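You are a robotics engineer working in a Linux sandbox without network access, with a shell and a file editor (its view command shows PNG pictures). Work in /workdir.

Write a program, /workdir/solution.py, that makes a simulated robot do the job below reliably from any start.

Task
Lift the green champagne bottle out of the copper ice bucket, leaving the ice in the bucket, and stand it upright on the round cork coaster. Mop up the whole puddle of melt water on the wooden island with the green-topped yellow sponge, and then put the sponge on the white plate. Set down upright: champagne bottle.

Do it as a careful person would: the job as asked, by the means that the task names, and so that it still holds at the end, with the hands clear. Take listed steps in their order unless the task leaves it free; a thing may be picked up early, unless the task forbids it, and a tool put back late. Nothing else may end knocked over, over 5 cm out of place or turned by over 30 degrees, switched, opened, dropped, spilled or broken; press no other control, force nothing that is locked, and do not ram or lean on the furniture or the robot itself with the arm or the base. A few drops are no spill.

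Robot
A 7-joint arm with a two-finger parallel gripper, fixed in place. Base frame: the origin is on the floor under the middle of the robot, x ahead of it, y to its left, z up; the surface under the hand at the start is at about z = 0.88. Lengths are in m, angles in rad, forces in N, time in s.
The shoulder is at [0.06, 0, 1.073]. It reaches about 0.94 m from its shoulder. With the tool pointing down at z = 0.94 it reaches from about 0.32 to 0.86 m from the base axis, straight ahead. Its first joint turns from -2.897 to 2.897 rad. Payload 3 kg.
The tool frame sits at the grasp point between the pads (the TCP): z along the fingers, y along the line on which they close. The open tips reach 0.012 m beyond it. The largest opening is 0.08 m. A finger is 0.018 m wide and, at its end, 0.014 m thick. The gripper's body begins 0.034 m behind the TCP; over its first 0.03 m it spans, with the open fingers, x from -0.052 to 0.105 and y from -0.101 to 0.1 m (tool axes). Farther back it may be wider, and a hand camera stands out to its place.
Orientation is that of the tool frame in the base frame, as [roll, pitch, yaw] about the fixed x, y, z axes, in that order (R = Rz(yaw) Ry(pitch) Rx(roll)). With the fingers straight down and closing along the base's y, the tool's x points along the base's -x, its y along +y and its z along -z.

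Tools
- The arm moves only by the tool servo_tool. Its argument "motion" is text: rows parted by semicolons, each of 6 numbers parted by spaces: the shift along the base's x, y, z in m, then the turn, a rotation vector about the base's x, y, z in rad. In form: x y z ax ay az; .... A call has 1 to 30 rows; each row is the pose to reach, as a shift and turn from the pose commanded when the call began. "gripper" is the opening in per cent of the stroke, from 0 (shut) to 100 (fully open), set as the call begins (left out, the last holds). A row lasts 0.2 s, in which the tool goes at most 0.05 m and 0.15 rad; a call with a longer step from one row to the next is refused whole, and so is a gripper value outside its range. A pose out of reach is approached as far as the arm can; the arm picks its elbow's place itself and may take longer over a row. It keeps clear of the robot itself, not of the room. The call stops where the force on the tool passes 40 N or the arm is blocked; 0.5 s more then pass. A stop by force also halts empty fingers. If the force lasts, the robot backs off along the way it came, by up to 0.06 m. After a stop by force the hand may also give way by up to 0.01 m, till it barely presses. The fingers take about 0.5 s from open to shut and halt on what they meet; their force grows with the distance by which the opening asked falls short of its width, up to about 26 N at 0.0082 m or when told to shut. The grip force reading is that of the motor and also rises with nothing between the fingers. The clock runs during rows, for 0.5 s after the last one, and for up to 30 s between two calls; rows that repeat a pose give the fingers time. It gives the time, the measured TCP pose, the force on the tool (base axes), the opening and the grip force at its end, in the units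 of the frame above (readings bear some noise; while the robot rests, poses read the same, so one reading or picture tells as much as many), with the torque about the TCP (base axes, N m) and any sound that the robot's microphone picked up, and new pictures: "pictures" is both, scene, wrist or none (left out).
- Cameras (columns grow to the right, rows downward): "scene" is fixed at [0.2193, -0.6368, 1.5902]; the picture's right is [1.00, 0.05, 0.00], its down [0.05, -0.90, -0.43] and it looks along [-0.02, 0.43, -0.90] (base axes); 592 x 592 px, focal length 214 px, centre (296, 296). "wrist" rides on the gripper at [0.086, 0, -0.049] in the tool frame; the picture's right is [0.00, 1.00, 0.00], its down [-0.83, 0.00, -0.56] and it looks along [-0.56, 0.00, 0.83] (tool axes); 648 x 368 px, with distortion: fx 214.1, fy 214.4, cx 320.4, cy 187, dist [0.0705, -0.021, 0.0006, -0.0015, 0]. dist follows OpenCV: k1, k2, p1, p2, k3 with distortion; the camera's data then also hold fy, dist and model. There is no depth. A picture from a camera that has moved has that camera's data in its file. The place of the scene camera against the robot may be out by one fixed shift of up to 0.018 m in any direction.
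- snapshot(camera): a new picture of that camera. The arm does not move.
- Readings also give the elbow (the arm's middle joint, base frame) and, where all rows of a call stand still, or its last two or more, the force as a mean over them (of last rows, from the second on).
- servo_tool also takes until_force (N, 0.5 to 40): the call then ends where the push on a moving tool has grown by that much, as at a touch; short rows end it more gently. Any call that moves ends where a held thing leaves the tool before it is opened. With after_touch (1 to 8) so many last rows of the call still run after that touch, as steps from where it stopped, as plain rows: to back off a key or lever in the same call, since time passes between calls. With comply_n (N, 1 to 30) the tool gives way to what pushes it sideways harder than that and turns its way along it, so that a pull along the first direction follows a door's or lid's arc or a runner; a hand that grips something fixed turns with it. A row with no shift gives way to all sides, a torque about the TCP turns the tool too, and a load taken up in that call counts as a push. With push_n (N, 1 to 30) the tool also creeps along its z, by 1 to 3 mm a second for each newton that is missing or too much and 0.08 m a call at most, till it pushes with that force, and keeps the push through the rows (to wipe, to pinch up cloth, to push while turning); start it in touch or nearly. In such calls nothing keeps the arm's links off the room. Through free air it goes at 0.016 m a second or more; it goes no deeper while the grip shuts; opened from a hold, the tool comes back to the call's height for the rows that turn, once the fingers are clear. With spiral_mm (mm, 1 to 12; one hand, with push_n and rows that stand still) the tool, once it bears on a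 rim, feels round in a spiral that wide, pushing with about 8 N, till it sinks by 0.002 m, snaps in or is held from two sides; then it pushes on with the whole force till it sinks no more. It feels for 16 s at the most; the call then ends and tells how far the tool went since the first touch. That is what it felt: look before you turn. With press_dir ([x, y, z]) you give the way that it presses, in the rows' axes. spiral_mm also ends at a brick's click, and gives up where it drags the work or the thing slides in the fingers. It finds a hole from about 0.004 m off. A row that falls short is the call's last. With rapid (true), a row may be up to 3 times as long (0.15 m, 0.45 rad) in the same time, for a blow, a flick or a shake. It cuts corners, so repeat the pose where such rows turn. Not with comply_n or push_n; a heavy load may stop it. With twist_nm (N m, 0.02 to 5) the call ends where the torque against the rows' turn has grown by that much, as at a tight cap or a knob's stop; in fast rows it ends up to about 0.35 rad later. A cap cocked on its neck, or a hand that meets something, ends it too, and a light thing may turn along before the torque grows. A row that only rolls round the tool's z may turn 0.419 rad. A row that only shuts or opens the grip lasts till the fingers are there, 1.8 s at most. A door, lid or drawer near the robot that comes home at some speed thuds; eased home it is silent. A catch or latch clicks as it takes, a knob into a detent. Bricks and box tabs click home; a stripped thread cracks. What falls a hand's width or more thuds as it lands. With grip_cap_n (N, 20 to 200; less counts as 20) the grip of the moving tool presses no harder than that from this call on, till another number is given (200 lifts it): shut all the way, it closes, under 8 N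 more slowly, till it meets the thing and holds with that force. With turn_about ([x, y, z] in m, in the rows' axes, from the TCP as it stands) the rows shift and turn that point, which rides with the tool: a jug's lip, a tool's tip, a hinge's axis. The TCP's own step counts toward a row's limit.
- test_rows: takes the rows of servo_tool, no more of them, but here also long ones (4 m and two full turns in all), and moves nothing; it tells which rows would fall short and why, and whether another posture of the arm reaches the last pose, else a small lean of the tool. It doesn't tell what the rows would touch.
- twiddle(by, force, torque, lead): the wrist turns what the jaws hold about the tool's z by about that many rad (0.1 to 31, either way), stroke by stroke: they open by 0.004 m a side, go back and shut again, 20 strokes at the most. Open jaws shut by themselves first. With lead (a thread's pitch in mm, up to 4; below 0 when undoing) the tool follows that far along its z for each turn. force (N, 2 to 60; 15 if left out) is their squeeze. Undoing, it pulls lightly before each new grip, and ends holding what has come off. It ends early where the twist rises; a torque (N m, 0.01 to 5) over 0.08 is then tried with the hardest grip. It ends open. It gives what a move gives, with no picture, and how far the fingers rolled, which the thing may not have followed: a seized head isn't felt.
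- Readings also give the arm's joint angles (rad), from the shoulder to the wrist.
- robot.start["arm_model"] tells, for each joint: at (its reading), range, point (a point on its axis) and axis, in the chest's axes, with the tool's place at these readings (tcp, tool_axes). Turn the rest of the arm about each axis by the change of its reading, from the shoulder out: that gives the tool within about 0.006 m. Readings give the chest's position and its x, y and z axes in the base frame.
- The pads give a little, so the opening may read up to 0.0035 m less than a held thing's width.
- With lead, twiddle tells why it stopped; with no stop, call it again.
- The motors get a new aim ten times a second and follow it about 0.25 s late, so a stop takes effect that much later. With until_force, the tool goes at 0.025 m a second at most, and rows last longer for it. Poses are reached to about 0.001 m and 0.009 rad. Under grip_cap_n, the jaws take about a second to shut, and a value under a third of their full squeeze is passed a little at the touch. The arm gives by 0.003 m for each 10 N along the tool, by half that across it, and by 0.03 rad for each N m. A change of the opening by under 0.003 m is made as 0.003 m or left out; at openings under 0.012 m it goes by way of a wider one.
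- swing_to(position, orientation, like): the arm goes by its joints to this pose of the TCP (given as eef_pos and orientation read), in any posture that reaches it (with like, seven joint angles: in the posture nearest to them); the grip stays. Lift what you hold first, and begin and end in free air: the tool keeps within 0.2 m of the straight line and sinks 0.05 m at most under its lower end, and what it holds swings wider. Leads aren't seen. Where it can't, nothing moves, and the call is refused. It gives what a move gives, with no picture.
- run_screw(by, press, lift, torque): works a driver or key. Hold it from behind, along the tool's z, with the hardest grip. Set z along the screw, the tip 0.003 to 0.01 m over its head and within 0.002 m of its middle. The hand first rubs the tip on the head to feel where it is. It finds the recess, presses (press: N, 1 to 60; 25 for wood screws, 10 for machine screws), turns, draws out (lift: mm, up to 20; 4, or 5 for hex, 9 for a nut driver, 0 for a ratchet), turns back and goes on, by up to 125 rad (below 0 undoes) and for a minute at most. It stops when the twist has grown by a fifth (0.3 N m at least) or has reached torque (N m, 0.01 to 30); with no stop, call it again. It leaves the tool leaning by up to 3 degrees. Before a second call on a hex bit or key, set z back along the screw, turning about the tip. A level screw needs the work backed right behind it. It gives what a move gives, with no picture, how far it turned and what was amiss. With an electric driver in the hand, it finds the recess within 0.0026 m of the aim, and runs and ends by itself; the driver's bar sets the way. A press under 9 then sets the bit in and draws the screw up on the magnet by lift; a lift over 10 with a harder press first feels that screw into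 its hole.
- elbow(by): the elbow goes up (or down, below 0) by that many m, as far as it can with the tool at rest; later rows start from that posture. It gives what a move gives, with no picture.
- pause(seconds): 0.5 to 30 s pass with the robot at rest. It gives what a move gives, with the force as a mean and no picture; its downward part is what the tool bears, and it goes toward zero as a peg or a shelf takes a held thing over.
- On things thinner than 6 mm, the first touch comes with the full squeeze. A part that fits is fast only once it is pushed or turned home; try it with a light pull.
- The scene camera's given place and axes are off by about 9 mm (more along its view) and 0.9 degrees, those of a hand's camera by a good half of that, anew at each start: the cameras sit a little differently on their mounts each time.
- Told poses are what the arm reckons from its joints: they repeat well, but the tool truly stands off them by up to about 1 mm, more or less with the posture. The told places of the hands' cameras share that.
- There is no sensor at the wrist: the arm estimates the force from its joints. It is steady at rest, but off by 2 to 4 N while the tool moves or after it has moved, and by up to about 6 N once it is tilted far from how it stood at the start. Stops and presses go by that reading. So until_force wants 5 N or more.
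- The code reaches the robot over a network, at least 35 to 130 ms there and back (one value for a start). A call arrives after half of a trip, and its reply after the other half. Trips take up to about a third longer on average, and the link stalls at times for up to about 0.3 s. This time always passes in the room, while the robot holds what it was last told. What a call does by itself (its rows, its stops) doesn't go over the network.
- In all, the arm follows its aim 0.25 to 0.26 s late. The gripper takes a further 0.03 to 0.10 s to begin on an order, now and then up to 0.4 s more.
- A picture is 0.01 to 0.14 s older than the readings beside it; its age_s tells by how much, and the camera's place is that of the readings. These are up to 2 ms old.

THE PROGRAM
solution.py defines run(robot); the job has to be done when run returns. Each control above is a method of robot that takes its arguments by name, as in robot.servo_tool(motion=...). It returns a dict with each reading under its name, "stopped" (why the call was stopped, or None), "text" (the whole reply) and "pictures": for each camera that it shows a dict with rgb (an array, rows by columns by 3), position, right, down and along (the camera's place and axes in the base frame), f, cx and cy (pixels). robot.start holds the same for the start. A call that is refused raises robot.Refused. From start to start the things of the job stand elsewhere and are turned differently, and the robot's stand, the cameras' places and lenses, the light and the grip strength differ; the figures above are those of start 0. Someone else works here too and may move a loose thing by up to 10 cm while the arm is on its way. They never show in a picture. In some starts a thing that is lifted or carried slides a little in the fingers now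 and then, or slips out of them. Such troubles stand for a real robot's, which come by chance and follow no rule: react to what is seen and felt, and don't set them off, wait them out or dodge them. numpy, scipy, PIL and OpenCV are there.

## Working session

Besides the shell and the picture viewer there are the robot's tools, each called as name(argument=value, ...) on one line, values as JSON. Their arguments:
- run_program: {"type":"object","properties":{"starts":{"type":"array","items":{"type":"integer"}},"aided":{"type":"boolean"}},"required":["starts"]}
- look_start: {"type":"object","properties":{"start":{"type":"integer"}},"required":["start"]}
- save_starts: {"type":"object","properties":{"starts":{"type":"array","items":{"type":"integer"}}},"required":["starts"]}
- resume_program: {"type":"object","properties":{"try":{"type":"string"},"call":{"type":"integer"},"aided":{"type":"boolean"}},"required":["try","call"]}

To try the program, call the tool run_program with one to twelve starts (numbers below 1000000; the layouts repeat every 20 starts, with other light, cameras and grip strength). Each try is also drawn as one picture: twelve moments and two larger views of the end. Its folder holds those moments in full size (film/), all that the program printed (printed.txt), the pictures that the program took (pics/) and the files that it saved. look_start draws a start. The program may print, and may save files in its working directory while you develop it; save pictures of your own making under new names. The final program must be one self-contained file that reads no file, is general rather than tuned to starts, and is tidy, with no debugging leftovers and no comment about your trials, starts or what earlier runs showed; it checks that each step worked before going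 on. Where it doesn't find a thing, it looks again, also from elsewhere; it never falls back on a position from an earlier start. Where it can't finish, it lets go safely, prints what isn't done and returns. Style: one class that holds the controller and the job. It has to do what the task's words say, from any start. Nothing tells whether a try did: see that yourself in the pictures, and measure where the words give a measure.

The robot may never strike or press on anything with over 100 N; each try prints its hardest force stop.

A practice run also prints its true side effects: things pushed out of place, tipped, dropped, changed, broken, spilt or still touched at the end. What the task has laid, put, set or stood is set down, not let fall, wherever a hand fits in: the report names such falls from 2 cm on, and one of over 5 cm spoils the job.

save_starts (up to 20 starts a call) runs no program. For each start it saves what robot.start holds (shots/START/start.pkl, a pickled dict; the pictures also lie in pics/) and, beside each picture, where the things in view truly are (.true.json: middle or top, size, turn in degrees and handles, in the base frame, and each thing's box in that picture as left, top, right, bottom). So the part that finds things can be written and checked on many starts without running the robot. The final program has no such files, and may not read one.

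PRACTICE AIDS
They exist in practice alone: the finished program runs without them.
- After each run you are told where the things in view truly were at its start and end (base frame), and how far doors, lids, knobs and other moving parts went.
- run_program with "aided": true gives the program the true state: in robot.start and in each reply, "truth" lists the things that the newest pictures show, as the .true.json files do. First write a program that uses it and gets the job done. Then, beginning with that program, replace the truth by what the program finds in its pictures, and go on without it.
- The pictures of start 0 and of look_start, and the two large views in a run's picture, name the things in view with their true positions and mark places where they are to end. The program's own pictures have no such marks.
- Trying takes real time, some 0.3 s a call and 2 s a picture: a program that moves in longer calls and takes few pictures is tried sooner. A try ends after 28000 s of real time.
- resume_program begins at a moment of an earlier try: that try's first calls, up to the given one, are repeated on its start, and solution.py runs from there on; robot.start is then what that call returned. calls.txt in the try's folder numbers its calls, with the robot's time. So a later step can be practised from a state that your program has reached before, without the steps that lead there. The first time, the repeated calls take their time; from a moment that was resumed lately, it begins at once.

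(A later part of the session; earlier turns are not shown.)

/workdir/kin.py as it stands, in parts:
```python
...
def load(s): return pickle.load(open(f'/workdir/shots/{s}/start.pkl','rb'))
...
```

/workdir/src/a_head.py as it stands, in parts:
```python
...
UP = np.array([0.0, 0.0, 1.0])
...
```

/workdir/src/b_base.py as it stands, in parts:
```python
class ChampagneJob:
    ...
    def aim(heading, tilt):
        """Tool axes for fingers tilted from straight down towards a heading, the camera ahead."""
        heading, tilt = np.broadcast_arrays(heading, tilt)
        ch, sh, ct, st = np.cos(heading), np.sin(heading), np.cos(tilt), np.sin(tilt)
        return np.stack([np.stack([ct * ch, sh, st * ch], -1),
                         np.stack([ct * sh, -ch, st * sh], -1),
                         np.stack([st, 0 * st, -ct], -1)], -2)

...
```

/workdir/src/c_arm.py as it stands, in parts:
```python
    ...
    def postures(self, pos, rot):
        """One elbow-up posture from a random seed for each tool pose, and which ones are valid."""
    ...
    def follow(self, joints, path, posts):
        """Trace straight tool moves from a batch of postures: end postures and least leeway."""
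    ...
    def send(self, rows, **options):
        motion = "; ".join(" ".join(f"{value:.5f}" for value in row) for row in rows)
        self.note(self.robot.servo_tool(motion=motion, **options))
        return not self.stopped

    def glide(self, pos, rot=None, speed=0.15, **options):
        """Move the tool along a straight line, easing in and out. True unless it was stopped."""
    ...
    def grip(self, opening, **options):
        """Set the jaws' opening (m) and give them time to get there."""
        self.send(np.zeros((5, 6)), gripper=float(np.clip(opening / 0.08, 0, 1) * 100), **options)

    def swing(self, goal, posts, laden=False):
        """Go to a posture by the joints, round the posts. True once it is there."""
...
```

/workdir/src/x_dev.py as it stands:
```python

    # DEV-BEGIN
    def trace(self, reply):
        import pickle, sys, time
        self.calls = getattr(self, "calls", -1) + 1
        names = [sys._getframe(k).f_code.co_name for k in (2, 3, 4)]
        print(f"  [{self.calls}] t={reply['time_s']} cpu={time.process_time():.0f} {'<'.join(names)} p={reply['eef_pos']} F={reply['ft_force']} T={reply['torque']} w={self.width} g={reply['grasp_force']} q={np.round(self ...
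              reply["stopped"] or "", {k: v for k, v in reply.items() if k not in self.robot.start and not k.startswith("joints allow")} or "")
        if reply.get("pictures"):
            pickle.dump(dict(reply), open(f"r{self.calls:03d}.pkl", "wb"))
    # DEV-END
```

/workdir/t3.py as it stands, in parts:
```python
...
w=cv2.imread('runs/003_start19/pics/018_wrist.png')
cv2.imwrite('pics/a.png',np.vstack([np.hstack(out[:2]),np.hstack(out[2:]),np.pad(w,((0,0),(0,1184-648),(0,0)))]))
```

```bash
cd /workdir; sed "s/{'mean force.*//; s/cpu=[0-9]* //; s/send<//; s/<run//g; s/'coaster.*'sponge'/sp/; s/'side plate.*'foil/foil/; s/stopped in row.*/STOP/; s/'champagne bottle': //" runs/004_start4/printed.txt | grep -v 'snap<now' | sed -n '10,78p' | tr -d ',' | cut -c1-190
```

```text
  [7] t=12.4 swing<goto p=[0.5086 -0.0422 1.4301] F=[-1.8 0.7 0.3] T=[-0.15 -0.15 -0.06] w=0.08 g=0.0 q=[0.05 -0.63 -0.09 2.03 -0.1 1.0 -3.08]  
goto 0.06528701268168181 True
  [8] t=13.3 snap p=[0.5086 -0.0417 1.4301] F=[-1.6 0.7 0.3] T=[-0.16 -0.15 -0.07] w=0.08 g=0.0 q=[0.05 -0.63 -0.09 2.03 -0.1 1.0 -3.08]  
{([0.679 -0.085 1.12] 0) sp: ([0.497 0.535 0.896] None) foil hood': ([0.682 -0.08 1.273] 0)}
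0.05539173723959584 [-0.24082413  0.20134226  0.47561602  1.73994849 -1.35983202  1.62243442
 -1.19396492] [-0.20286318  0.21126598  0.48777389  1.34376073 -1.40119897  1.74514263
 -1.56351224] [-0.03278315  0.22014992  0.5235436   1.82602567 -0.62794992  2.34119522
 -0.47230394]
  [10] t=16.7 swing p=[0.5942 -0.0013 1.3103] F=[-0.2 0.1 2.6] T=[0.06 0.01 0.11] w=0.08 g=0.0 q=[-0.02 -0.18 0.24 1.8 -0.72 1.44 -2.15]  
  [11] t=18.8 swing p=[0.6672 0.0302 1.2601] F=[0.1 -0.1 3.1] T=[0.16 0.02 0.02] w=0.08 g=0.1 q=[-0.07 0.28 0.56 1.57 -1.35 1.88 -1.21]  
{([0.679 -0.085 1.12] 0) sp: ([0.497 0.535 0.896] None) foil hood': ([0.682 -0.08 1.273] 0)}
  [13] t=21.2 glide p=[0.6734 -0.0283 1.2439] F=[0.3 0.8 2.8] T=[0.11 0.16 0.11] w=0.08 g=0.1 q=[-0.16 0.23 0.51 1.67 -1.34 1.75 -1.2]  
{([0.679 -0.085 1.12] 0) sp: ([0.497 0.535 0.896] None) foil hood': ([0.682 -0.08 1.273] 0)}
  [15] t=24.1 glide p=[0.6791 -0.0848 1.2278] F=[0.0 0.5 2.6] T=[0.07 0.1 -0.04] w=0.08 g=0.0 q=[-0.23 0.2 0.46 1.74 -1.35 1.61 -1.19]  
{([0.679 -0.085 1.12] 0) sp: ([0.497 0.535 0.896] None) foil hood': ([0.682 -0.08 1.273] 0)}
  [17] t=27.0 grip p=[0.679 -0.0847 1.2279] F=[0.0 0.5 2.7] T=[0.05 0.1 -0.06] w=0.0345 g=21.9 q=[-0.23 0.2 0.46 1.74 -1.35 1.61 -1.19]  
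{([0.679 -0.085 1.12] 0) sp: ([0.497 0.535 0.896] None) foil hood': ([0.682 -0.08 1.273] 0)}
  [19] t=29.7 glide p=[0.6794 -0.0851 1.2448] F=[-0.5 0.1 -13.4] T=[0.06 0.05 0.21] w=0.0322 g=21.9 q=[-0.22 0.19 0.46 1.72 -1.36 1.63 -1.23]  
{([0.679 -0.085 1.123] 0) sp: ([0.497 0.535 0.896] None) foil hood': ([0.682 -0.08 1.276] 0)}
  [21] t=34.5 glide p=[0.6785 -0.085 1.4114] F=[-1.2 0.9 -13.1] T=[0.14 0.02 0.2] w=0.0317 g=21.1 q=[-0.16 0.2 0.44 1.34 -1.39 1.74 -1.57]  {'heard': 'pop'}
{([0.679 -0.087 1.288] 1) sp: ([0.497 0.535 0.896] None) foil hood': ([0.681 -0.079 1.443] 2)}
  [23] t=39.4 glide p=[0.4552 0.0579 1.4084] F=[0.6 0.6 -13.6] T=[0.02 -0.16 0.08] w=0.0317 g=21.4 q=[0.08 0.24 0.56 1.22 -1.24 2.83 -1.17]  
{([0.452 0.054 1.285] 3) sp: ([0.497 0.535 0.896] None) foil hood': ([0.462 0.061 1.44] 5)}
  [25] t=43.6 glide p=[0.4543 0.0563 1.1836] F=[1.0 2.5 -14.0] T=[0.05 -0.09 0.25] w=0.0317 g=20.8 q=[-0.0 0.18 0.5 1.77 -0.66 2.41 -0.55]  
{([0.451 0.052 1.06] 3) sp: ([0.497 0.535 0.896] None) foil hood': ([0.461 0.06 1.215] 5)}
  [27] t=46.9 glide p=[0.4545 0.0564 1.161] F=[-0.1 1.8 -12.9] T=[-0.04 -0.16 0.2] w=0.0317 g=21.1 q=[-0.0 0.2 0.49 1.81 -0.64 2.37 -0.51] STOP
{([0.451 0.053 1.038] 3) sp: ([0.497 0.535 0.896] None) foil hood': ([0.462 0.06 1.193] 5)}
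  [29] t=50.5 grip p=[0.4555 0.0566 1.1606] F=[0.2 0.5 1.8] T=[-0.07 0.01 0.15] w=0.08 g=0.1 q=[-0.0 0.2 0.49 1.8 -0.64 2.37 -0.51]  
{([0.446 0.046 1.036] 0) sp: ([0.497 0.535 0.896] None) foil hood': ([0.451 0.048 1.19] 0)}
  [31] t=53.5 glide p=[0.4963 0.11 1.1623] F=[0.6 0.8 2.2] T=[-0.1 -0.13 0.1] w=0.08 g=0.1 q=[0.11 0.42 0.49 1.51 -0.67 2.51 -0.45]  
{([0.446 0.046 1.036] 0) sp: ([0.497 0.535 0.896] None) foil hood': ([0.451 0.048 1.19] 0)}
best -0.06094229815669229 [-0.0944149   0.91312375  1.05956068  1.897923   -1.56943425  0.59087571
 -2.09128826]
  [33] t=56.5 swing p=[0.6047 0.2675 0.9669] F=[-1.7 0.3 1.3] T=[-0.06 -0.17 0.2] w=0.08 g=0.1 q=[-0.02 0.61 0.82 1.72 -1.02 1.57 -1.34]  
  [34] t=58.6 swing p=[0.4972 0.5353 0.9716] F=[-1.0 -1.7 0.9] T=[0.13 -0.17 -0.01] w=0.08 g=0.0 q=[-0.15 0.78 1.14 1.92 -1.36 0.61 -2.21]  
{([0.446 0.046 1.036] 0) sp: ([0.497 0.535 0.896] None) foil hood': ([0.451 0.048 1.19] 0)}
  [36] t=60.7 glide p=[0.4966 0.5349 0.962] F=[-1.0 -1.1 0.9] T=[0.07 -0.12 -0.02] w=0.08 g=0.0 q=[-0.14 0.79 1.12 1.92 -1.38 0.59 -2.2]  
  [37] t=62.9 glide p=[0.4969 0.5344 0.9026] F=[-1.6 -1.6 -1.1] T=[0.15 -0.34 0.04] w=0.08 g=0.0 q=[-0.07 0.87 1.02 1.9 -1.54 0.55 -2.09]  
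{([0.45 0.048 1.037] 1) sp: ([0.497 0.535 0.896] None) foil hood': ([0.451 0.048 1.19] 0)}
  [39] t=66.8 grip p=[0.497 0.5348 0.9039] F=[-1.6 -0.5 3.0] T=[0.06 -0.36 -0.07] w=0.0214 g=20.9 q=[-0.07 0.87 1.02 1.9 -1.53 0.55 -2.1]  
{([0.45 0.048 1.037] 1) sp: ([0.497 0.535 0.897] None) foil hood': ([0.451 0.048 1.19] 0)}
  [41] t=69.3 glide p=[0.4968 0.5349 0.9704] F=[-2.2 -1.6 -0.2] T=[0.05 -0.29 -0.24] w=0.0212 g=19.7 q=[-0.16 0.79 1.15 1.92 -1.37 0.62 -2.22]  
{([0.447 0.047 1.036] 0) sp: ([0.497 0.535 0.959] None) foil hood': ([0.451 0.048 1.19] 0)}
best 0.0529298556973205 [ 0.42761421  0.59061524  0.051034    1.62664505 -0.05954794  1.47467989
 -0.03675911]
  [43] t=72.5 swing p=[0.5845 0.3588 0.8974] F=[-2.1 16.9 28.0] T=[0.23 -0.44 0.27] w=0.0228 g=22.2 q=[0.16 0.62 0.6 1.74 -0.7 1.11 -1.13]  
  [44] t=74.8 swing p=[0.5694 0.2508 0.9724] F=[-0.1 0.8 1.5] T=[-0.17 -0.12 -0.01] w=0.0212 g=20.0 q=[0.41 0.5 0.07 1.58 -0.06 1.61 -0.04]  
{([0.447 0.047 1.036] 0) sp: ([0.57 0.251 0.962] None) foil hood': ([0.452 0.048 1.19] 0)}
  [46] t=77.1 glide p=[0.5695 0.2511 0.9166] F=[0.4 0.2 2.0] T=[-0.1 -0.11 0.1] w=0.0212 g=20.0 q=[0.41 0.57 0.07 1.62 -0.07 1.5 -0.03]  
  [47] t=79.0 glide p=[0.5699 0.2512 0.9053] F=[1.6 1.3 4.6] T=[-0.2 0.1 0.02] w=0.0214 g=20.3 q=[0.41 0.59 0.07 1.62 -0.07 1.48 -0.03] STOP
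{([0.447 0.047 1.036] 0) sp: ([0.57 0.251 0.898] None) foil hood': ([0.452 0.048 1.19] 0)}
  [49] t=81.4 glide p=[0.5693 0.2507 0.9813] F=[0.5 1.0 1.0] T=[-0.08 -0.02 0.01] w=0.0212 g=19.4 q=[0.41 0.5 0.08 1.56 -0.06 1.63 -0.04]  
{([0.447 0.047 1.036] 0) sp: ([0.57 0.251 0.97] None) foil hood': ([0.452 0.048 1.19] 0)}
  [51] t=84.9 glide p=[0.5693 0.2513 0.9066] F=[0.3 1.4 3.6] T=[-0.19 0.0 0.11] w=0.0214 g=20.5 q=[0.41 0.59 0.08 1.62 -0.07 1.49 -0.03]  
  [52] t=86.5 glide p=[0.5542 0.2765 0.9056] F=[0.7 -0.2 3.2] T=[-0.15 -0.13 0.21] w=0.0214 g=20.2 q=[0.44 0.58 0.09 1.64 -0.05 1.47 0.01]  
  [53] t=88.8 glide p=[0.5848 0.2249 0.9052] F=[-1.1 2.5 3.2] T=[-0.13 -0.07 0.09] w=0.0214 g=20.2 q=[0.38 0.6 0.06 1.61 -0.09 1.49 -0.07]  
{([0.447 0.047 1.036] 0) sp: ([0.585 0.226 0.898] None) foil hood': ([0.452 0.048 1.19] 0)}
  [55] t=91.3 glide p=[0.5692 0.251 0.9858] F=[1.3 1.4 1.2] T=[-0.14 -0.03 0.02] w=0.0212 g=20.5 q=[0.4 0.5 0.08 1.56 -0.06 1.64 -0.04]  
{([0.447 0.047 1.036] 0) sp: ([0.57 0.251 0.974] None) foil hood': ([0.452 0.048 1.19] 0)}
  [57] t=94.8 glide p=[0.5699 0.2513 0.9062] F=[1.3 1.0 3.7] T=[-0.1 0.03 0.08] w=0.0214 g=20.2 q=[0.4 0.59 0.08 1.62 -0.07 1.49 -0.03]  
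  [58] t=96.6 glide p=[0.5371 0.266 0.9057] F=[1.7 1.3 2.1] T=[-0.34 -0.04 0.07] w=0.0214 g=19.9 q=[0.43 0.52 0.1 1.73 -0.06 1.44 0.01]  
  [59] t=98.8 glide p=[0.5672 0.2147 0.9048] F=[-0.5 2.7 2.7] T=[-0.13 0.06 0.25] w=0.0214 g=20.5 q=[0.36 0.53 0.07 1.72 -0.09 1.43 -0.07]  
  [60] t=100.9 glide p=[0.6016 0.2356 0.9059] F=[-1.2 -0.8 3.3] T=[-0.19 -0.1 -0.06] w=0.0214 g=19.9 q=[0.38 0.66 0.07 1.5 -0.09 1.53 -0.07]  
  [61] t=103.1 glide p=[0.5718 0.2866 0.9058] F=[0.6 -0.4 3.3] T=[-0.18 -0.17 0.01] w=0.0214 g=20.1 q=[0.44 0.65 0.1 1.52 -0.06 1.53 0.02]  
  [62] t=104.7 glide p=[0.5687 0.2507 0.9852] F=[0.2 1.3 0.6] T=[-0.18 0.0 0.0] w=0.0212 g=19.7 q=[0.39 0.49 0.09 1.56 -0.07 1.64 -0.04]  
{([0.447 0.047 1.036] 0) sp: ([0.569 0.251 0.974] None) foil hood': ([0.452 0.048 1.19] 0)}
best 0.01860267825325867 [ 0.32640028  0.77226661  0.36345278  1.60741508 -0.05372329  0.29294105
 -3.5561107 ]
  [64] t=108.3 swing p=[0.6282 0.3387 0.9989] F=[0.3 0.2 1.2] T=[-0.06 -0.17 0.06] w=0.0212 g=20.0 q=[0.47 0.66 0.11 1.25 -0.08 1.58 -0.8]  
```

View /workdir/runs/004_start4/film.png

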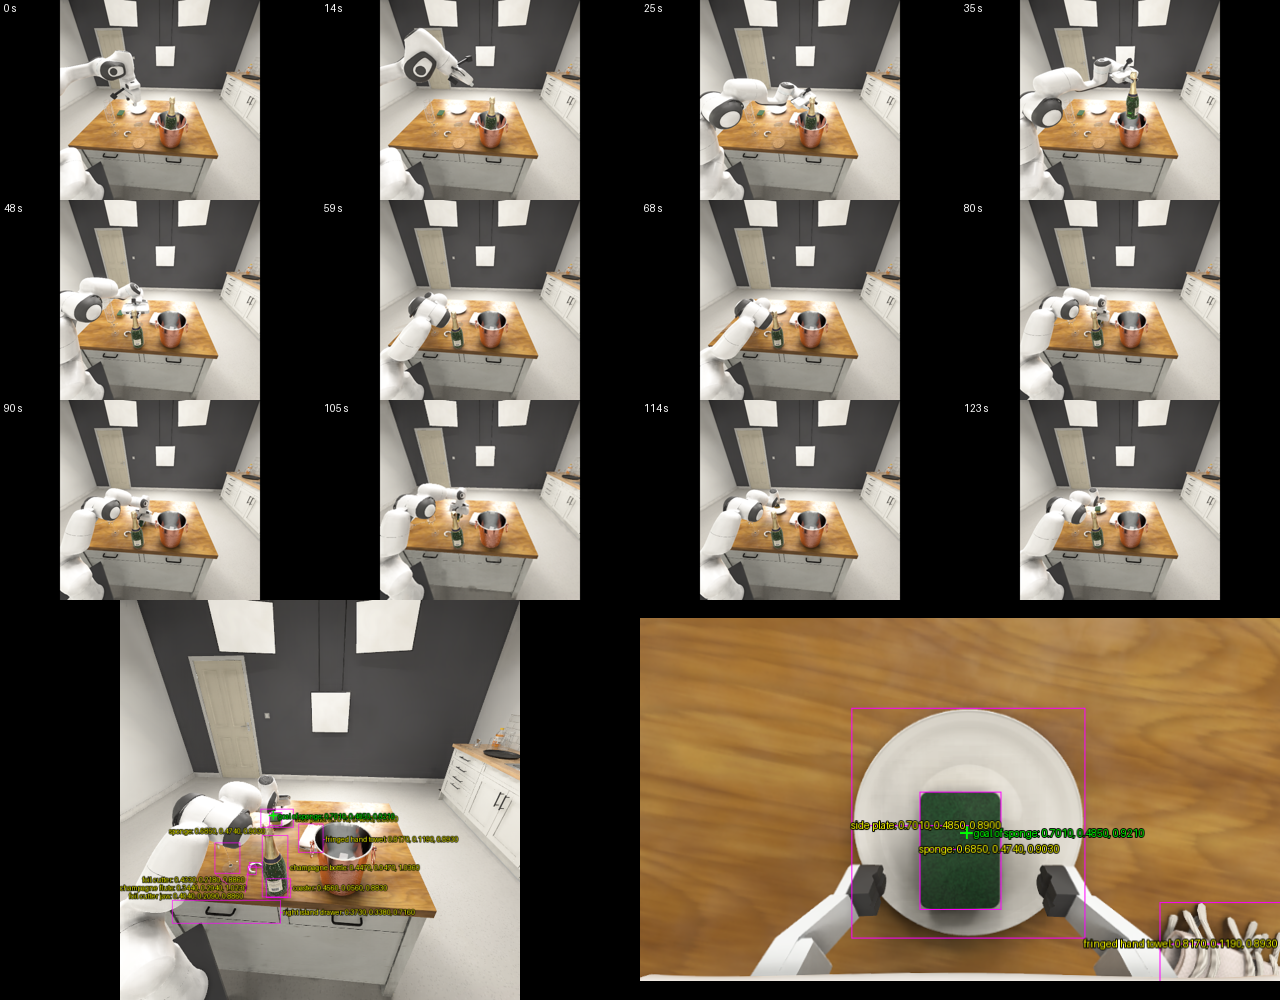

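```bash
cd /workdir; cat > pm.py <<'E'
# pm.py rundir cam cols scale idx...
import sys,pickle,numpy as np,cv2
d,cam,cols,sc=sys.argv[1],sys.argv[2],int(sys.argv[3]),float(sys.argv[4])
ims=[]
for n in sys.argv[5:]:
    im=pickle.load(open(f'{d}/r{int(n):03d}.pkl','rb'))['pictures'][cam]['rgb'][:,:,::-1].copy()
    im=cv2.resize(im,None,fx=sc,fy=sc,interpolation=cv2.INTER_AREA if sc<1 else cv2.INTER_CUBIC); cv2.putText(im,n,(4,16),0,.5,(0,0,255),2); ims.append(im)
while len(ims)%cols: ims.append(ims[0]*0)
cv2.imwrite('pics/a.png',np.vstack([np.hstack(ims[i:i+cols]) for i in range(0,len(ims),cols)]))
E
python pm.py runs/004_start4 wrist 2 1 12 14 18 22 45 50 56 63
```

```text
(no output)
```

View /workdir/pics/a.png

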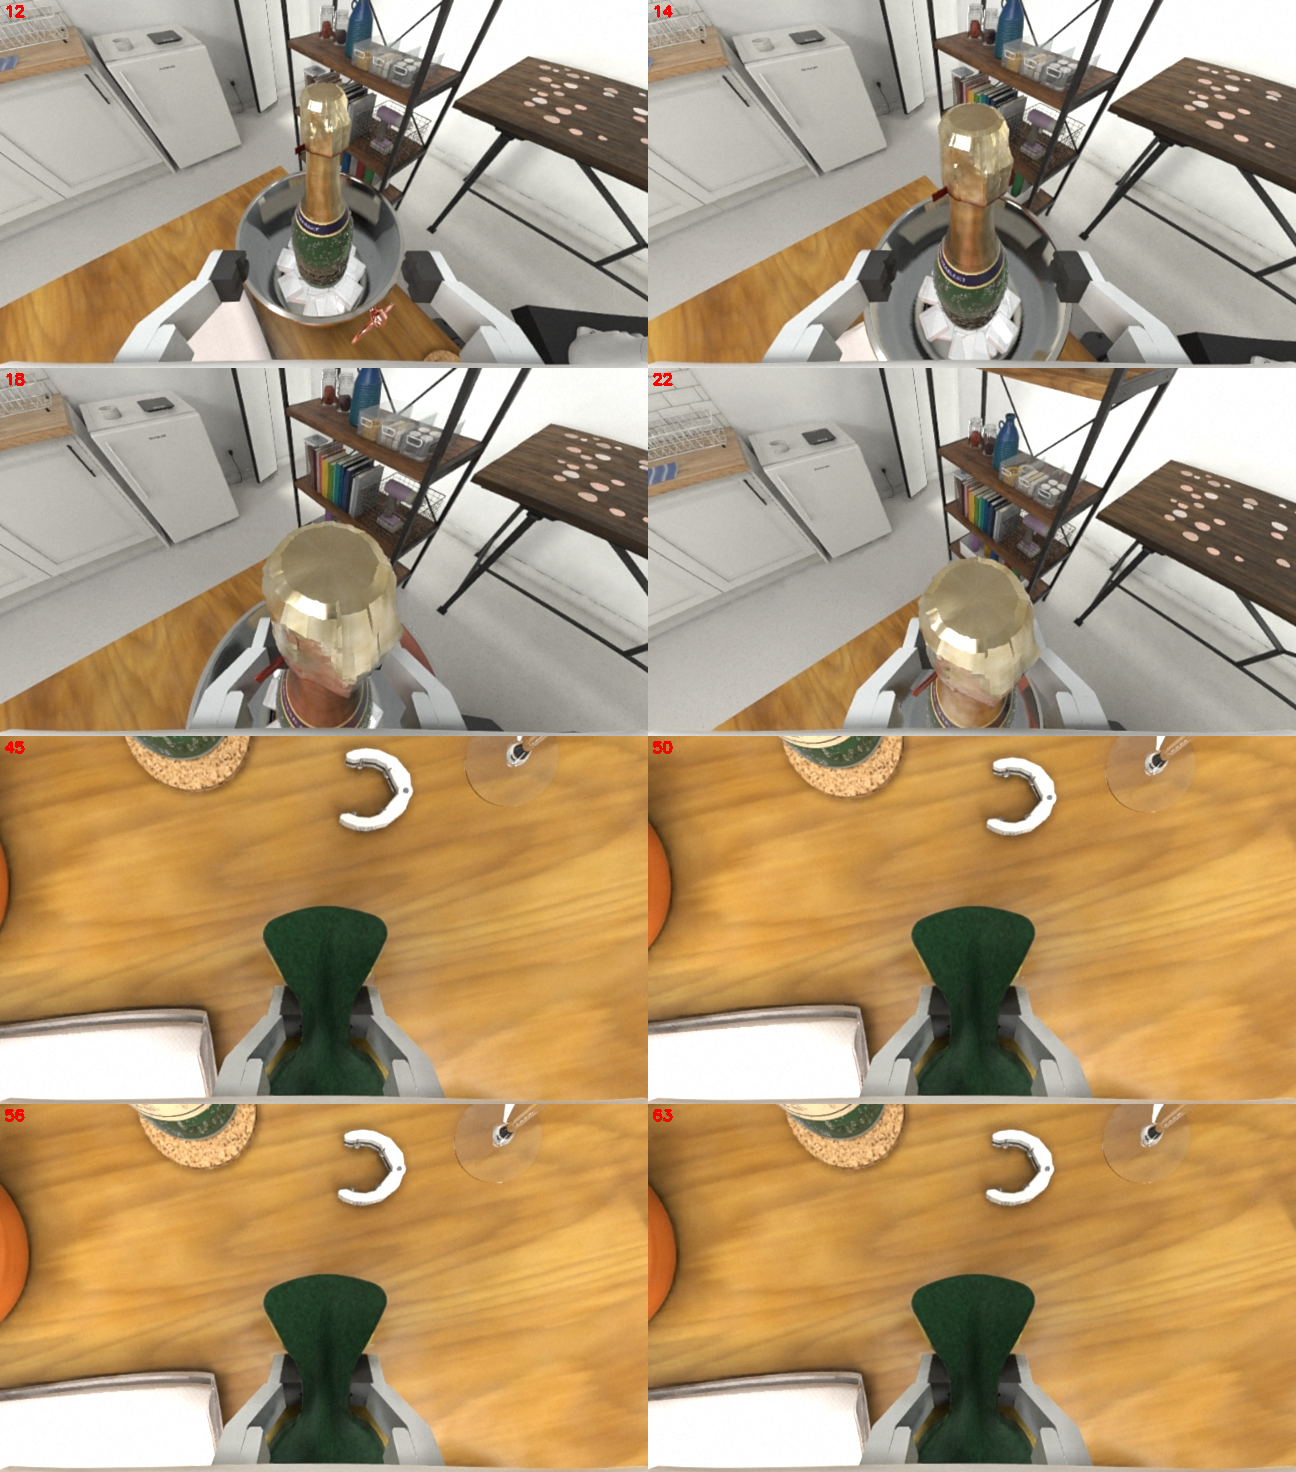

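```bash
cd /workdir; sed -n 14,18p runs/004_start4/calls.txt; cat > solution.py <<'E'
import numpy as np
def run(robot):
    print([k for k in robot.start])
    def go(rows,**k):
        r=robot.servo_tool(motion=';'.join(' '.join('%.5f'%v for v in x) for x in rows),**k)
        T={x['name']:x for x in r.get('truth',[])}
        print(r['eef_pos'][2],r['ft_force'],r['gripper_width'],r['grasp_force'],r.get('heard',''),r['stopped'] or '',T['champagne bottle']['centre'] if k.get('pictures') else '')
    go(np.zeros((8,6)),gripper=0,grip_cap_n=80)
    for i in range(5): go([[0,0,.001*j,0,0,0] for j in (1,2,3,3,3)],pictures='wrist')
E
```

```text
14 22.1 s servo_tool
15 24.1 s servo_tool
16 25.0 s servo_tool
17 27.0 s servo_tool
18 27.9 s servo_tool
```

resume_program(try="runs/004_start4", call=16, aided=true)

```text
start 4: the program ran to its end; ended at 36 s after 6 calls; force stops 0; side effects: champagne is still touched; picture: runs/005_start4/film.png
truly, at the start (base frame, m): champagne bottle middle [0.679, -0.085, 1.12], turned 135.0 degrees; coaster middle [0.455, 0.057, 0.883], turned -7.0 degrees; sponge middle [0.497, 0.535, 0.896]; side plate middle [0.701, 0.485, 0.89], turned 19.0 degrees; foil hood middle [0.682, -0.08, 1.273], turned 135.0 degrees; right bucket ring handle middle [0.603, 0.006, 1.033], turned to 0.1 degrees (shut 0.0, open 150.0); champagne flute middle [0.344, 0.294, 1.023], turned 135.0 degrees; copper ice bucket middle [0.683, -0.086, 0.993], turned 131.0 degrees; foil cutter jaw middle [0.404, 0.209, 0.886], turned to -0.0 degrees (shut 0.0, open 22.0); champagne flute middle [0.371, 0.409, 1.023], turned 135.0 degrees; foil cutter middle [0.433, 0.218, 0.886], turned -65.0 degrees
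truly, at the end (base frame, m): champagne bottle middle [0.679, -0.084, 1.12], turned 140.0 degrees; coaster middle [0.455, 0.057, 0.883], turned -7.0 degrees; sponge middle [0.497, 0.535, 0.896]; side plate middle [0.701, 0.485, 0.89], turned 19.0 degrees; foil hood middle [0.681, -0.08, 1.273], turned 140.0 degrees; right bucket ring handle middle [0.603, 0.006, 1.033], turned to 0.1 degrees (shut 0.0, open 150.0); left bucket ring handle middle [0.762, -0.178, 1.033], turned to -0.1 degrees (shut 0.0, open 150.0); copper ice bucket middle [0.683, -0.086, 0.993], turned 131.0 degrees; ice cube middle [0.622, -0.087, 0.948], turned -124.0 degrees; ice cube middle [0.729, -0.129, 0.949], turned 169.0 degrees; ice cube middle [0.734, -0.052, 0.937], turned 125.0 degrees; ice cube middle [0.747, -0.096, 0.937], turned -10.0 degrees; fringed hand towel middle [0.817, 0.119, 0.893], its own corners [[1.003, 0.076, 0.882], [1.0, 0.072, 0.886], [0.987, 0.071, 0.894], [0.989, 0.072, 0.898]], 15% lying open
truly, parts that move: right bucket ring handle turns from 0 (shut) to 150 (open) degrees: 0.1 at the start, 0.1 to 0.1 on the way, 0.1 at the end; foil cutter jaw turns from 0 (shut) to 22 (open) degrees: -0 at the start, -0 to -0 on the way, -0 at the end; left bucket ring handle turns from 0 (shut) to 150 (open) degrees: -0.1 at the start, -0.1 to -0.1 on the way, -0.1 at the end
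['stopped', 'text', 'time_s', 'eef_pos', 'orientation', 'ft_force', 'mean force', 'torque', 'gripper_width', 'grasp_force', 'joint angles', 'elbow', "joints allow a turn about the tool's z of", 'chest position', 'chest axes', 'truth', 'pictures', 'arm_model']
1.2281 [-0.1, 0.6, 2.8] 0.0345 22.1   
1.229 [-0.2, 0.4, -6.7] 0.0343 22.1   [0.679, -0.085, 1.12]
1.2316 [-0.4, 0.3, -8.9] 0.0334 22.0   [0.679, -0.085, 1.12]
1.235 [-0.1, 0.1, -7.1] 0.0329 21.9   [0.679, -0.085, 1.12]
1.2378 [-0.1, 0.4, -7.7] 0.0324 21.8   [0.679, -0.084, 1.12]
1.2411 [0.0, -0.1, -7.9] 0.0322 22.2   [0.679, -0.084, 1.12]
```

```bash
cd /workdir; python - <<'E'
s=open('/workdir/src/x_dev.py').read()
s=s.replace('''or "")
        if reply.get("pictures")''','''or "", file=open("trace.txt", "a"))
        if reply.get("pictures")''')
open('/workdir/src/x_dev.py','w').write(s)
E
cat > src/x_test.py <<'E'

    def snap(self, which="both"):
        self.send(np.zeros((1, 6)), pictures=which)

    def run(self):
        T = {x['name']: x for x in self.robot.start['truth']}
        b = T['champagne bottle']; a = np.radians(b['yaw'] - 90); R = np.array([[np.cos(a), -np.sin(a)], [np.sin(a), np.cos(a)]]); o = np.array(b['centre'][:2])
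        w = lambda x, y: o + R @ [x, y]
        posts = [(*w(*f), .04, 1.166) for f in ((.031, .505), (.132, .567))] + [(*o, .117, 1.105), (*o, .135, 1.075)]
        bot = lambda p, z: [(*p[:2], .045, z + .19), (*p[:2], .026, z + .325)]
        tilt, z = {.4462: (1.3, 1.234), .2404: (1.57, 1.234), .3434: (1.57, 1.275)}[self.pos[0]]
        if self.pos[2] < 1.34: self.glide(np.r_[self.pos[:2], 1.345])
        g = np.r_[o, z]; rot = self.aim(np.full(200, a + .16), tilt)
        q, ok = self.postures(g, rot); q = q[ok]; rot = rot[0]
        pre, l = self.follow(q, [(g - .1 * rot[:, 2], rot)], posts)
        k = l.argmax()
        if l[k] < .02 or not self.swing(pre[k], posts + bot(o, .97)): return print('no way')
        self.glide(g - .06 * rot[:, 2] - (z - 1.2) * UP, rot); self.snap('wrist')
        self.glide(g - .05 * rot[:, 2], rot); self.glide(g, rot, .05); self.grip(0); f0 = self.force[2]
        def say(): print(round(self.pos[2], 4), round(self.force[2] - f0, 1), self.width, self.reply.get('heard', ''), self.stopped or '', end=' | ')
        print(self.reply['grasp_force'])
        for i in range(9):
            self.send([[0, 0, .001 * j, 0, 0, 0] for j in (1, 2, 2)]); say()
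        self.snap('wrist')
        for v in (.004, .01, .02, .04):
            self.send([[0, 0, min(v * j, .04), 0, 0, 0] for j in range(1, int(.04 / v) + 3)]); say()
            self.send([[0, 0, -min(v * j, .04), 0, 0, 0] for j in range(1, int(.04 / v) + 3)]); say()
        self.snap('wrist')
        print([(x['centre'], x['tilt']) for x in self.reply['truth'] if x['name'] in ('champagne bottle', 'foil hood')])
E
cat src/{a_head,b_base,c_arm,x_dev,x_test,z_tail}.py > solution.py
```

```text
(no output)
```

run_program(starts=[4,14,15], aided=true)

```text
start 4: the program ran to its end; ended at 44 s after 29 calls; force stops 0; side effects: harm booked: foil torn (champagne, law fizz: 0 to 1); champagne is still touched; champagne foil is still touched; champagne cage is still touched; picture: runs/006_start4/film.png
truly, at the start (base frame, m): champagne bottle middle [0.679, -0.085, 1.12], turned 135.0 degrees; coaster middle [0.455, 0.057, 0.883], turned -7.0 degrees; sponge middle [0.497, 0.535, 0.896]; side plate middle [0.701, 0.485, 0.89], turned 19.0 degrees; foil hood middle [0.682, -0.08, 1.273], turned 135.0 degrees; right bucket ring handle middle [0.603, 0.006, 1.033], turned to 0.1 degrees (shut 0.0, open 150.0); champagne flute middle [0.344, 0.294, 1.023], turned 135.0 degrees; copper ice bucket middle [0.683, -0.086, 0.993], turned 131.0 degrees; foil cutter jaw middle [0.404, 0.209, 0.886], turned to -0.0 degrees (shut 0.0, open 22.0); champagne flute middle [0.371, 0.409, 1.023], turned 135.0 degrees; foil cutter middle [0.433, 0.218, 0.886], turned -65.0 degrees
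truly, at the end (base frame, m): champagne bottle middle [0.681, -0.084, 1.127], turned 130.0 degrees; coaster middle [0.455, 0.057, 0.883], turned -7.0 degrees; sponge middle [0.497, 0.535, 0.896]; side plate middle [0.701, 0.485, 0.89], turned 19.0 degrees; foil hood middle [0.681, -0.083, 1.283], turned 131.0 degrees; right bucket ring handle middle [0.603, 0.006, 1.033], turned to 0.1 degrees (shut 0.0, open 150.0); left bucket ring handle middle [0.762, -0.178, 1.033], turned to -0.1 degrees (shut 0.0, open 150.0); copper ice bucket middle [0.683, -0.086, 0.993], turned 131.0 degrees; ice cube middle [0.629, -0.048, 0.948], turned -124.0 degrees; ice cube middle [0.729, -0.129, 0.949], turned 170.0 degrees; ice cube middle [0.665, -0.023, 0.944], turned -160.0 degrees; ice cube middle [0.746, -0.096, 0.937], turned -10.0 degrees; fringed hand towel middle [0.817, 0.119, 0.893], its own corners [[1.003, 0.076, 0.882], [1.0, 0.072, 0.886], [0.987, 0.071, 0.894], [0.989, 0.072, 0.898]], 15% lying open
truly, parts that move: right bucket ring handle turns from 0 (shut) to 150 (open) degrees: 0.1 at the start, 0.1 to 0.1 on the way, 0.1 at the end; foil cutter jaw turns from 0 (shut) to 22 (open) degrees: -0 at the start, -0 to -0 on the way, -0 at the end; left bucket ring handle turns from 0 (shut) to 150 (open) degrees: -0.1 at the start, -0.1 to -0.1 on the way, -0.1 at the end
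21.8
1.2335 -7.9 0.0338   | 1.2362 -8.4 0.0331   | 1.2373 -9.4 0.0327   | 1.24 -7.7 0.0322   | 1.2416 -10.4 0.0322   | 1.2423 -15.3 0.0322   | 1.2445 -15.8 0.0322   | 1.2467 -15.2 0.0322   | 1.2486 -14.8 0.0322   | 1.291 -14.5 0.0322   | 1.2511 -14.6 0.0322   | 1.2912 -14.3 0.0322   | 1.2506 -15.0 0.0322   | 1.2912 -13.5 0.0317 pop  | 1.2516 -15.5 0.0317   | 1.2918 -15.1 0.0317   | 1.2515 -14.4 0.0317   | [([0.681, -0.084, 1.127], 2), ([0.681, -0.083, 1.283], 2)]

start 14: the program ran to its end; ended at 45 s after 29 calls; force stops 0; side effects: harm booked: foil torn (champagne, law fizz: 0 to 1); champagne is still touched; champagne foil is still touched; picture: runs/006_start14/film.png
truly, at the start (base frame, m): champagne bottle middle [0.715, -0.12, 1.12], turned 135.0 degrees; coaster middle [0.436, 0.085, 0.883], turned 43.0 degrees; sponge middle [0.561, 0.487, 0.896]; side plate middle [0.73, 0.606, 0.89], turned 117.0 degrees; champagne flute middle [0.379, 0.258, 1.023], turned 135.0 degrees; champagne flute middle [0.407, 0.374, 1.023], turned 135.0 degrees
truly, at the end (base frame, m): champagne bottle middle [0.715, -0.12, 1.129], turned 129.0 degrees; coaster middle [0.436, 0.085, 0.883], turned 43.0 degrees; sponge middle [0.561, 0.487, 0.896]; side plate middle [0.73, 0.606, 0.89], turned 117.0 degrees; foil hood middle [0.718, -0.116, 1.283], turned 129.0 degrees; right bucket ring handle middle [0.638, -0.03, 1.033], turned to 0.1 degrees (shut 0.0, open 150.0); copper ice bucket middle [0.718, -0.121, 0.993], turned 131.0 degrees; fringed hand towel middle [0.852, 0.084, 0.893], its own corners [[1.038, 0.04, 0.882], [1.035, 0.037, 0.886], [1.023, 0.036, 0.894], [1.024, 0.037, 0.898]], 15% lying open
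truly, parts that move: right bucket ring handle turns from 0 (shut) to 150 (open) degrees: 0.1 at the start, 0.1 to 0.1 on the way, 0.1 at the end; left bucket ring handle turns from 0 (shut) to 150 (open) degrees: -0.1 at the start, -0.1 to -0.1 on the way, -0.1 at the end
21.6
1.2341 -8.1 0.0335   | 1.2342 -14.5 0.0335   | 1.2378 -12.0 0.0325   | 1.2388 -15.8 0.0325   | 1.2406 -16.5 0.0325   | 1.2456 -16.6 0.0325   | 1.2466 -16.5 0.0325   | 1.2493 -17.1 0.0322   | 1.2511 -16.3 0.0322   | 1.2917 -15.7 0.0322   | 1.2509 -14.9 0.0322   | 1.291 -15.5 0.0319   | 1.2512 -15.7 0.0319   | 1.2915 -15.8 0.0319   | 1.2525 -16.6 0.0319 pop  | 1.2922 -17.1 0.0319   | 1.2521 -15.8 0.0319   | [([0.715, -0.12, 1.129], 0), ([0.718, -0.116, 1.283], 0)]

start 15: the program ran to its end; ended at 45 s after 29 calls; force stops 0; side effects: harm booked: foil torn (champagne, law fizz: 0 to 1); champagne foil came off; champagne cage is still touched; champagne foil is still touched; picture: runs/006_start15/film.png
truly, at the start (base frame, m): champagne bottle middle [0.679, -0.155, 1.12], turned 135.0 degrees; coaster middle [0.45, -0.028, 0.883], turned -103.0 degrees; sponge middle [0.433, 0.46, 0.896]; side plate middle [0.701, 0.482, 0.89], turned -160.0 degrees; champagne flute middle [0.344, 0.223, 1.023], turned 135.0 degrees; champagne flute middle [0.371, 0.338, 1.023], turned 135.0 degrees; foil cutter jaw middle [0.404, 0.138, 0.886], turned to -0.0 degrees (shut 0.0, open 22.0); foil cutter middle [0.433, 0.147, 0.886], turned -65.0 degrees
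truly, at the end (base frame, m): champagne bottle middle [0.672, -0.151, 1.12], turned 144.0 degrees; coaster middle [0.45, -0.028, 0.883], turned -103.0 degrees; sponge middle [0.433, 0.46, 0.896]; side plate middle [0.701, 0.482, 0.89], turned -160.0 degrees; foil hood middle [0.68, -0.155, 1.312], turned 144.0 degrees; wire cork cage middle [0.672, -0.151, 1.273], turned 144.0 degrees; champagne cork middle [0.672, -0.151, 1.268], turned 144.0 degrees; wire cage loop middle [0.657, -0.14, 1.268], turned to 0.0 degrees (shut 0.0, open 1080.0); wire cage stem middle [0.657, -0.14, 1.258], turned to 0.0 degrees (shut 0.0, open 90.0); right bucket ring handle middle [0.603, -0.065, 1.033], turned to 0.1 degrees (shut 0.0, open 150.0); copper ice bucket middle [0.683, -0.157, 0.993], turned 131.0 degrees; ice cube middle [0.732, -0.119, 0.937], turned 123.0 degrees
truly, parts that move: foil cutter jaw turns from 0 (shut) to 22 (open) degrees: -0 at the start, -0 to -0 on the way, -0 at the end; right bucket ring handle turns from 0 (shut) to 150 (open) degrees: 0.1 at the start, 0.1 to 0.1 on the way, 0.1 at the end; wire cage loop turns from 0 (shut) to 1080 (open) degrees: 0 at the start, 0 to 0 on the way, 0 at the end; wire cage stem turns from 0 (shut) to 90 (open) degrees: 0 at the start, 0 to 0 on the way, 0 at the end
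23.8
1.2752 -8.3 0.0384   | 1.2763 -14.6 0.0384   | 1.2783 -16.2 0.0381   | 1.2801 -16.7 0.0378   | 1.2845 -17.4 0.0381   | 1.2863 -17.3 0.0381   | 1.2891 -17.1 0.0378   | 1.2907 -16.2 0.0378   | 1.2923 -16.3 0.0378   | 1.3326 -18.8 0.0378   | 1.2924 -17.1 0.0378   | 1.3328 -19.1 0.0378   | 1.2923 -19.1 0.0378   | 1.333 -18.3 0.0378   | 1.2929 -18.7 0.0378   | 1.3332 -2.8 0.0352 pop  | 1.3011 16.1 0.0378   | [([0.672, -0.151, 1.12], 0), ([0.68, -0.155, 1.312], 6)]
```

```bash
cd /workdir; cut -c1-110 runs/006_start14/trace.txt | sed -n 5,13p; python - <<'E'
import pickle,glob,cv2,numpy as np
f=sorted(glob.glob('runs/006_start14/r*.pkl')); print(f)
im=pickle.load(open(f[1],'rb'))['pictures']['wrist']['rgb'][:,:,::-1]
a=cv2.resize(im[:,120:520],None,fx=2,fy=2,interpolation=cv2.INTER_CUBIC)
b=cv2.imread('runs/003_start19/pics/019_scene.png')[40:163,460:545]
b=cv2.resize(b,(510,736),interpolation=cv2.INTER_CUBIC)
cv2.imwrite('pics/a.png',np.hstack([a,b]))
E
```

```text
  [4] t=7.7 cpu=2 swing<run<run p=[0.6382, -0.2332, 1.3129] F=[0.4, -1.6, -0.1] T=[0.16, -0.15, -0.02] w=0.08 
  [5] t=9.0 cpu=2 swing<run<run p=[0.6568, -0.2011, 1.2336] F=[0.4, -2.6, 0.0] T=[0.02, -0.18, 0.14] w=0.08 g=
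  [6] t=10.3 cpu=2 send<glide<run p=[0.6796, -0.1683, 1.2] F=[0.8, -1.2, 0.2] T=[0.09, -0.13, 0.05] w=0.08 g=0
  [7] t=11.1 cpu=2 send<snap<run p=[0.6795, -0.1684, 1.2002] F=[0.9, -1.2, 0.1] T=[0.09, -0.13, 0.05] w=0.08 g
  [8] t=12.6 cpu=2 send<glide<run p=[0.6856, -0.1608, 1.2344] F=[1.0, -1.9, -1.6] T=[0.19, -0.2, 0.14] w=0.08 
  [9] t=14.8 cpu=2 send<glide<run p=[0.7152, -0.1196, 1.2339] F=[-0.7, -2.8, -0.8] T=[0.17, -0.15, 0.07] w=0.0
  [10] t=16.8 cpu=2 send<grip<run p=[0.7152, -0.1197, 1.2341] F=[-0.6, -2.2, -0.5] T=[0.18, 0.09, 0.09] w=0.03
  [11] t=17.9 cpu=2 send<run<run p=[0.7154, -0.1197, 1.2341] F=[-0.6, -2.4, -8.6] T=[0.17, 0.04, 0.08] w=0.033
  [12] t=19.1 cpu=2 send<run<run p=[0.7157, -0.1196, 1.2342] F=[-0.3, -2.6, -15.0] T=[0.2, -0.04, 0.09] w=0.03
['runs/006_start14/r000.pkl', 'runs/006_start14/r007.pkl', 'runs/006_start14/r020.pkl', 'runs/006_start14/r029.pkl']
```

View /workdir/pics/a.png

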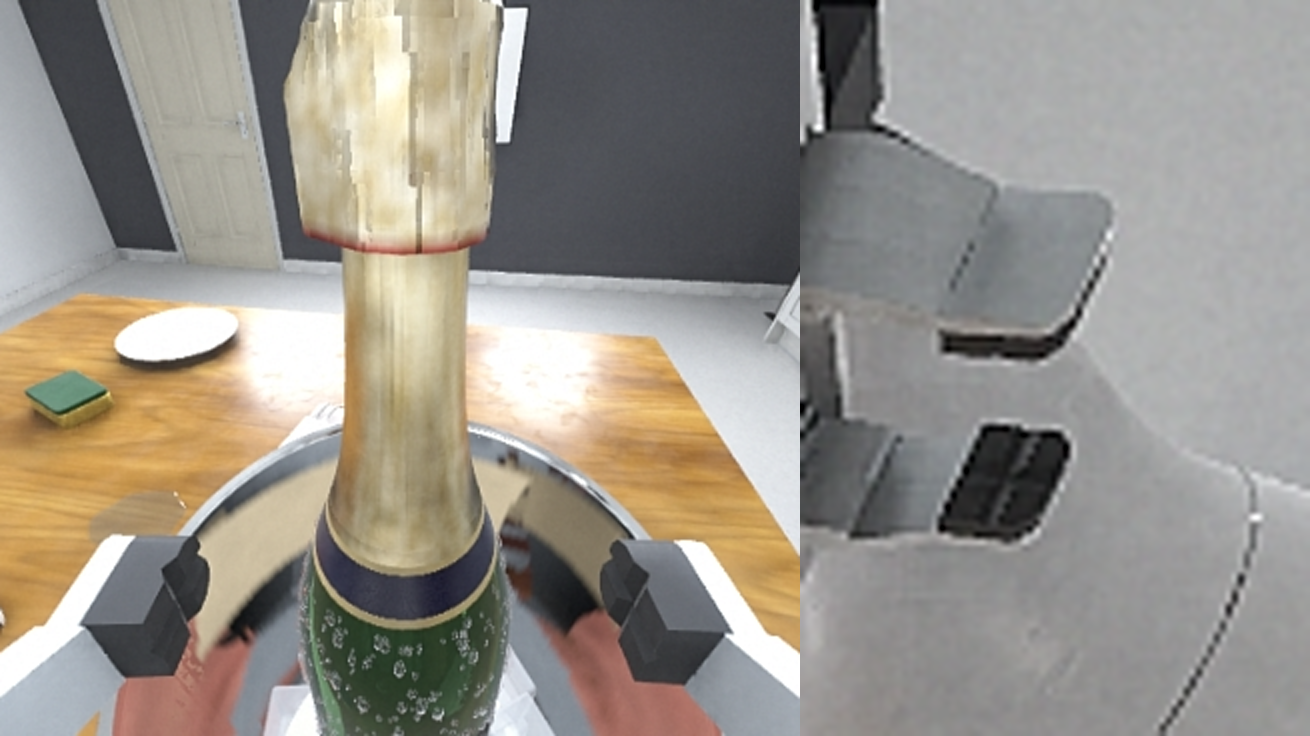

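```bash
cd /workdir; cat > src/x_test.py <<'E'

    def run(self):
        g = np.r_[.715, -.12, 1.226]; rot = self.rot
        def bt():
            self.send(np.zeros((1, 6)), pictures='wrist'); return [(x['centre'], x['tilt']) for x in self.reply['truth'] if x['name'] in ('champagne bottle',)][0]
        for d in (0, .008, .012, .015, .017):
            self.glide(g + d * rot[:, 2], rot, .03); f = self.force; self.grip(0); f0 = self.force[2]
            print('\nd', d, f, self.force, self.width, bt())
            for i in range(4):
                self.send([[0, 0, .001 * j, 0, 0, 0] for j in (1, 2, 2)])
                print(round(self.pos[2], 4), round(self.force[2] - f0, 1), self.width, self.reply.get('heard', ''), self.stopped or '', end=' | ')
            b = bt(); print(b)
            self.glide(self.pos - (b[0][2] - 1.12 + .002) * UP, rot, .02); self.grip(.06); g[:2] = bt()[0][:2]
E
cat src/{a_head,b_base,c_arm,x_dev,x_test,z_tail}.py > solution.py
```

```text
(no output)
```

resume_program(try="runs/006_start14", call=9, aided=true)

```text
start 14: the program ran to its end; ended at 88 s after 55 calls; force stops 0; side effects: none; picture: runs/007_start14/film.png
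truly, at the start (base frame, m): champagne bottle middle [0.715, -0.12, 1.12], turned 135.0 degrees; coaster middle [0.436, 0.085, 0.883], turned 43.0 degrees; sponge middle [0.561, 0.487, 0.896]; side plate middle [0.73, 0.606, 0.89], turned 117.0 degrees; champagne flute middle [0.379, 0.258, 1.023], turned 135.0 degrees; champagne flute middle [0.407, 0.374, 1.023], turned 135.0 degrees
truly, at the end (base frame, m): coaster middle [0.436, 0.085, 0.883], turned 43.0 degrees; sponge middle [0.561, 0.487, 0.896]; side plate middle [0.73, 0.606, 0.89], turned 117.0 degrees; champagne cork middle [0.719, -0.116, 1.268], turned 130.0 degrees; foil hood middle [0.722, -0.112, 1.273], turned 130.0 degrees; wire cork cage middle [0.719, -0.116, 1.273], turned 130.0 degrees; right bucket ring handle middle [0.638, -0.03, 1.033], turned to 0.1 degrees (shut 0.0, open 150.0); copper ice bucket middle [0.718, -0.121, 0.993], turned 131.0 degrees; fringed hand towel middle [0.852, 0.084, 0.893], its own corners [[1.038, 0.04, 0.882], [1.035, 0.037, 0.886], [1.023, 0.036, 0.894], [1.024, 0.037, 0.898]], 15% lying open
truly, parts that move: right bucket ring handle turns from 0 (shut) to 150 (open) degrees: 0.1 at the start, 0.1 to 0.1 on the way, 0.1 at the end; left bucket ring handle turns from 0 (shut) to 150 (open) degrees: -0.1 at the start, -0.1 to -0.1 on the way, -0.1 at the end; wire cage loop turns from 0 (shut) to 1080 (open) degrees: 0 at the start, 0 to 0 on the way, 0 at the end

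d 0 [ 0.3 -2.  -0.3] [ 0.1 -1.6 -0.3] 0.0344 ([0.715, -0.12, 1.12], 0)
1.2265 -4.1 0.0344   | 1.2266 -13.2 0.0344   | 1.2296 -12.9 0.0335   | 1.2307 -15.4 0.0335   | ([0.716, -0.12, 1.12], 0)

d 0.008 [ 0.1 -3.   0.5] [ 0.4 -3.2  0.3] 0.0338 ([0.716, -0.12, 1.12], 0)
1.2272 -7.8 0.0338   | 1.2278 -15.6 0.0338   | 1.2301 -16.5 0.0338   | 1.2319 -16.8 0.0338   | ([0.718, -0.118, 1.124], 1)

d 0.012 [ 0.  -2.  -1.6] [ 1.3 -0.7 -1.7] 0.0257 ([0.717, -0.119, 1.12], 0)
1.227 -6.4 0.0257   | 1.2273 -12.6 0.0257   | 1.2297 -14.6 0.0257   | 1.2339 -15.3 0.0257   | ([0.717, -0.119, 1.127], 0)

d 0.015 [ 0.5 -2.  -0.6] [ 1.6 -0.6  1.1] 0.0264 ([0.715, -0.119, 1.12], 0)
1.2252 -6.4 0.0264   | 1.2254 -15.1 0.0264   | 1.2277 -18.3 0.0264   | 1.2295 -17.3 0.0264   | ([0.716, -0.118, 1.124], 1)

d 0.017 [-0.3 -2.8 -1.3] [ 0.1 -2.5 -1.2] 0.0257 ([0.717, -0.119, 1.12], 0)
1.2272 -8.3 0.0257   | 1.2282 -16.0 0.0257   | 1.2303 -16.5 0.0257   | 1.2324 -16.5 0.0257   | ([0.718, -0.118, 1.127], 1)
```

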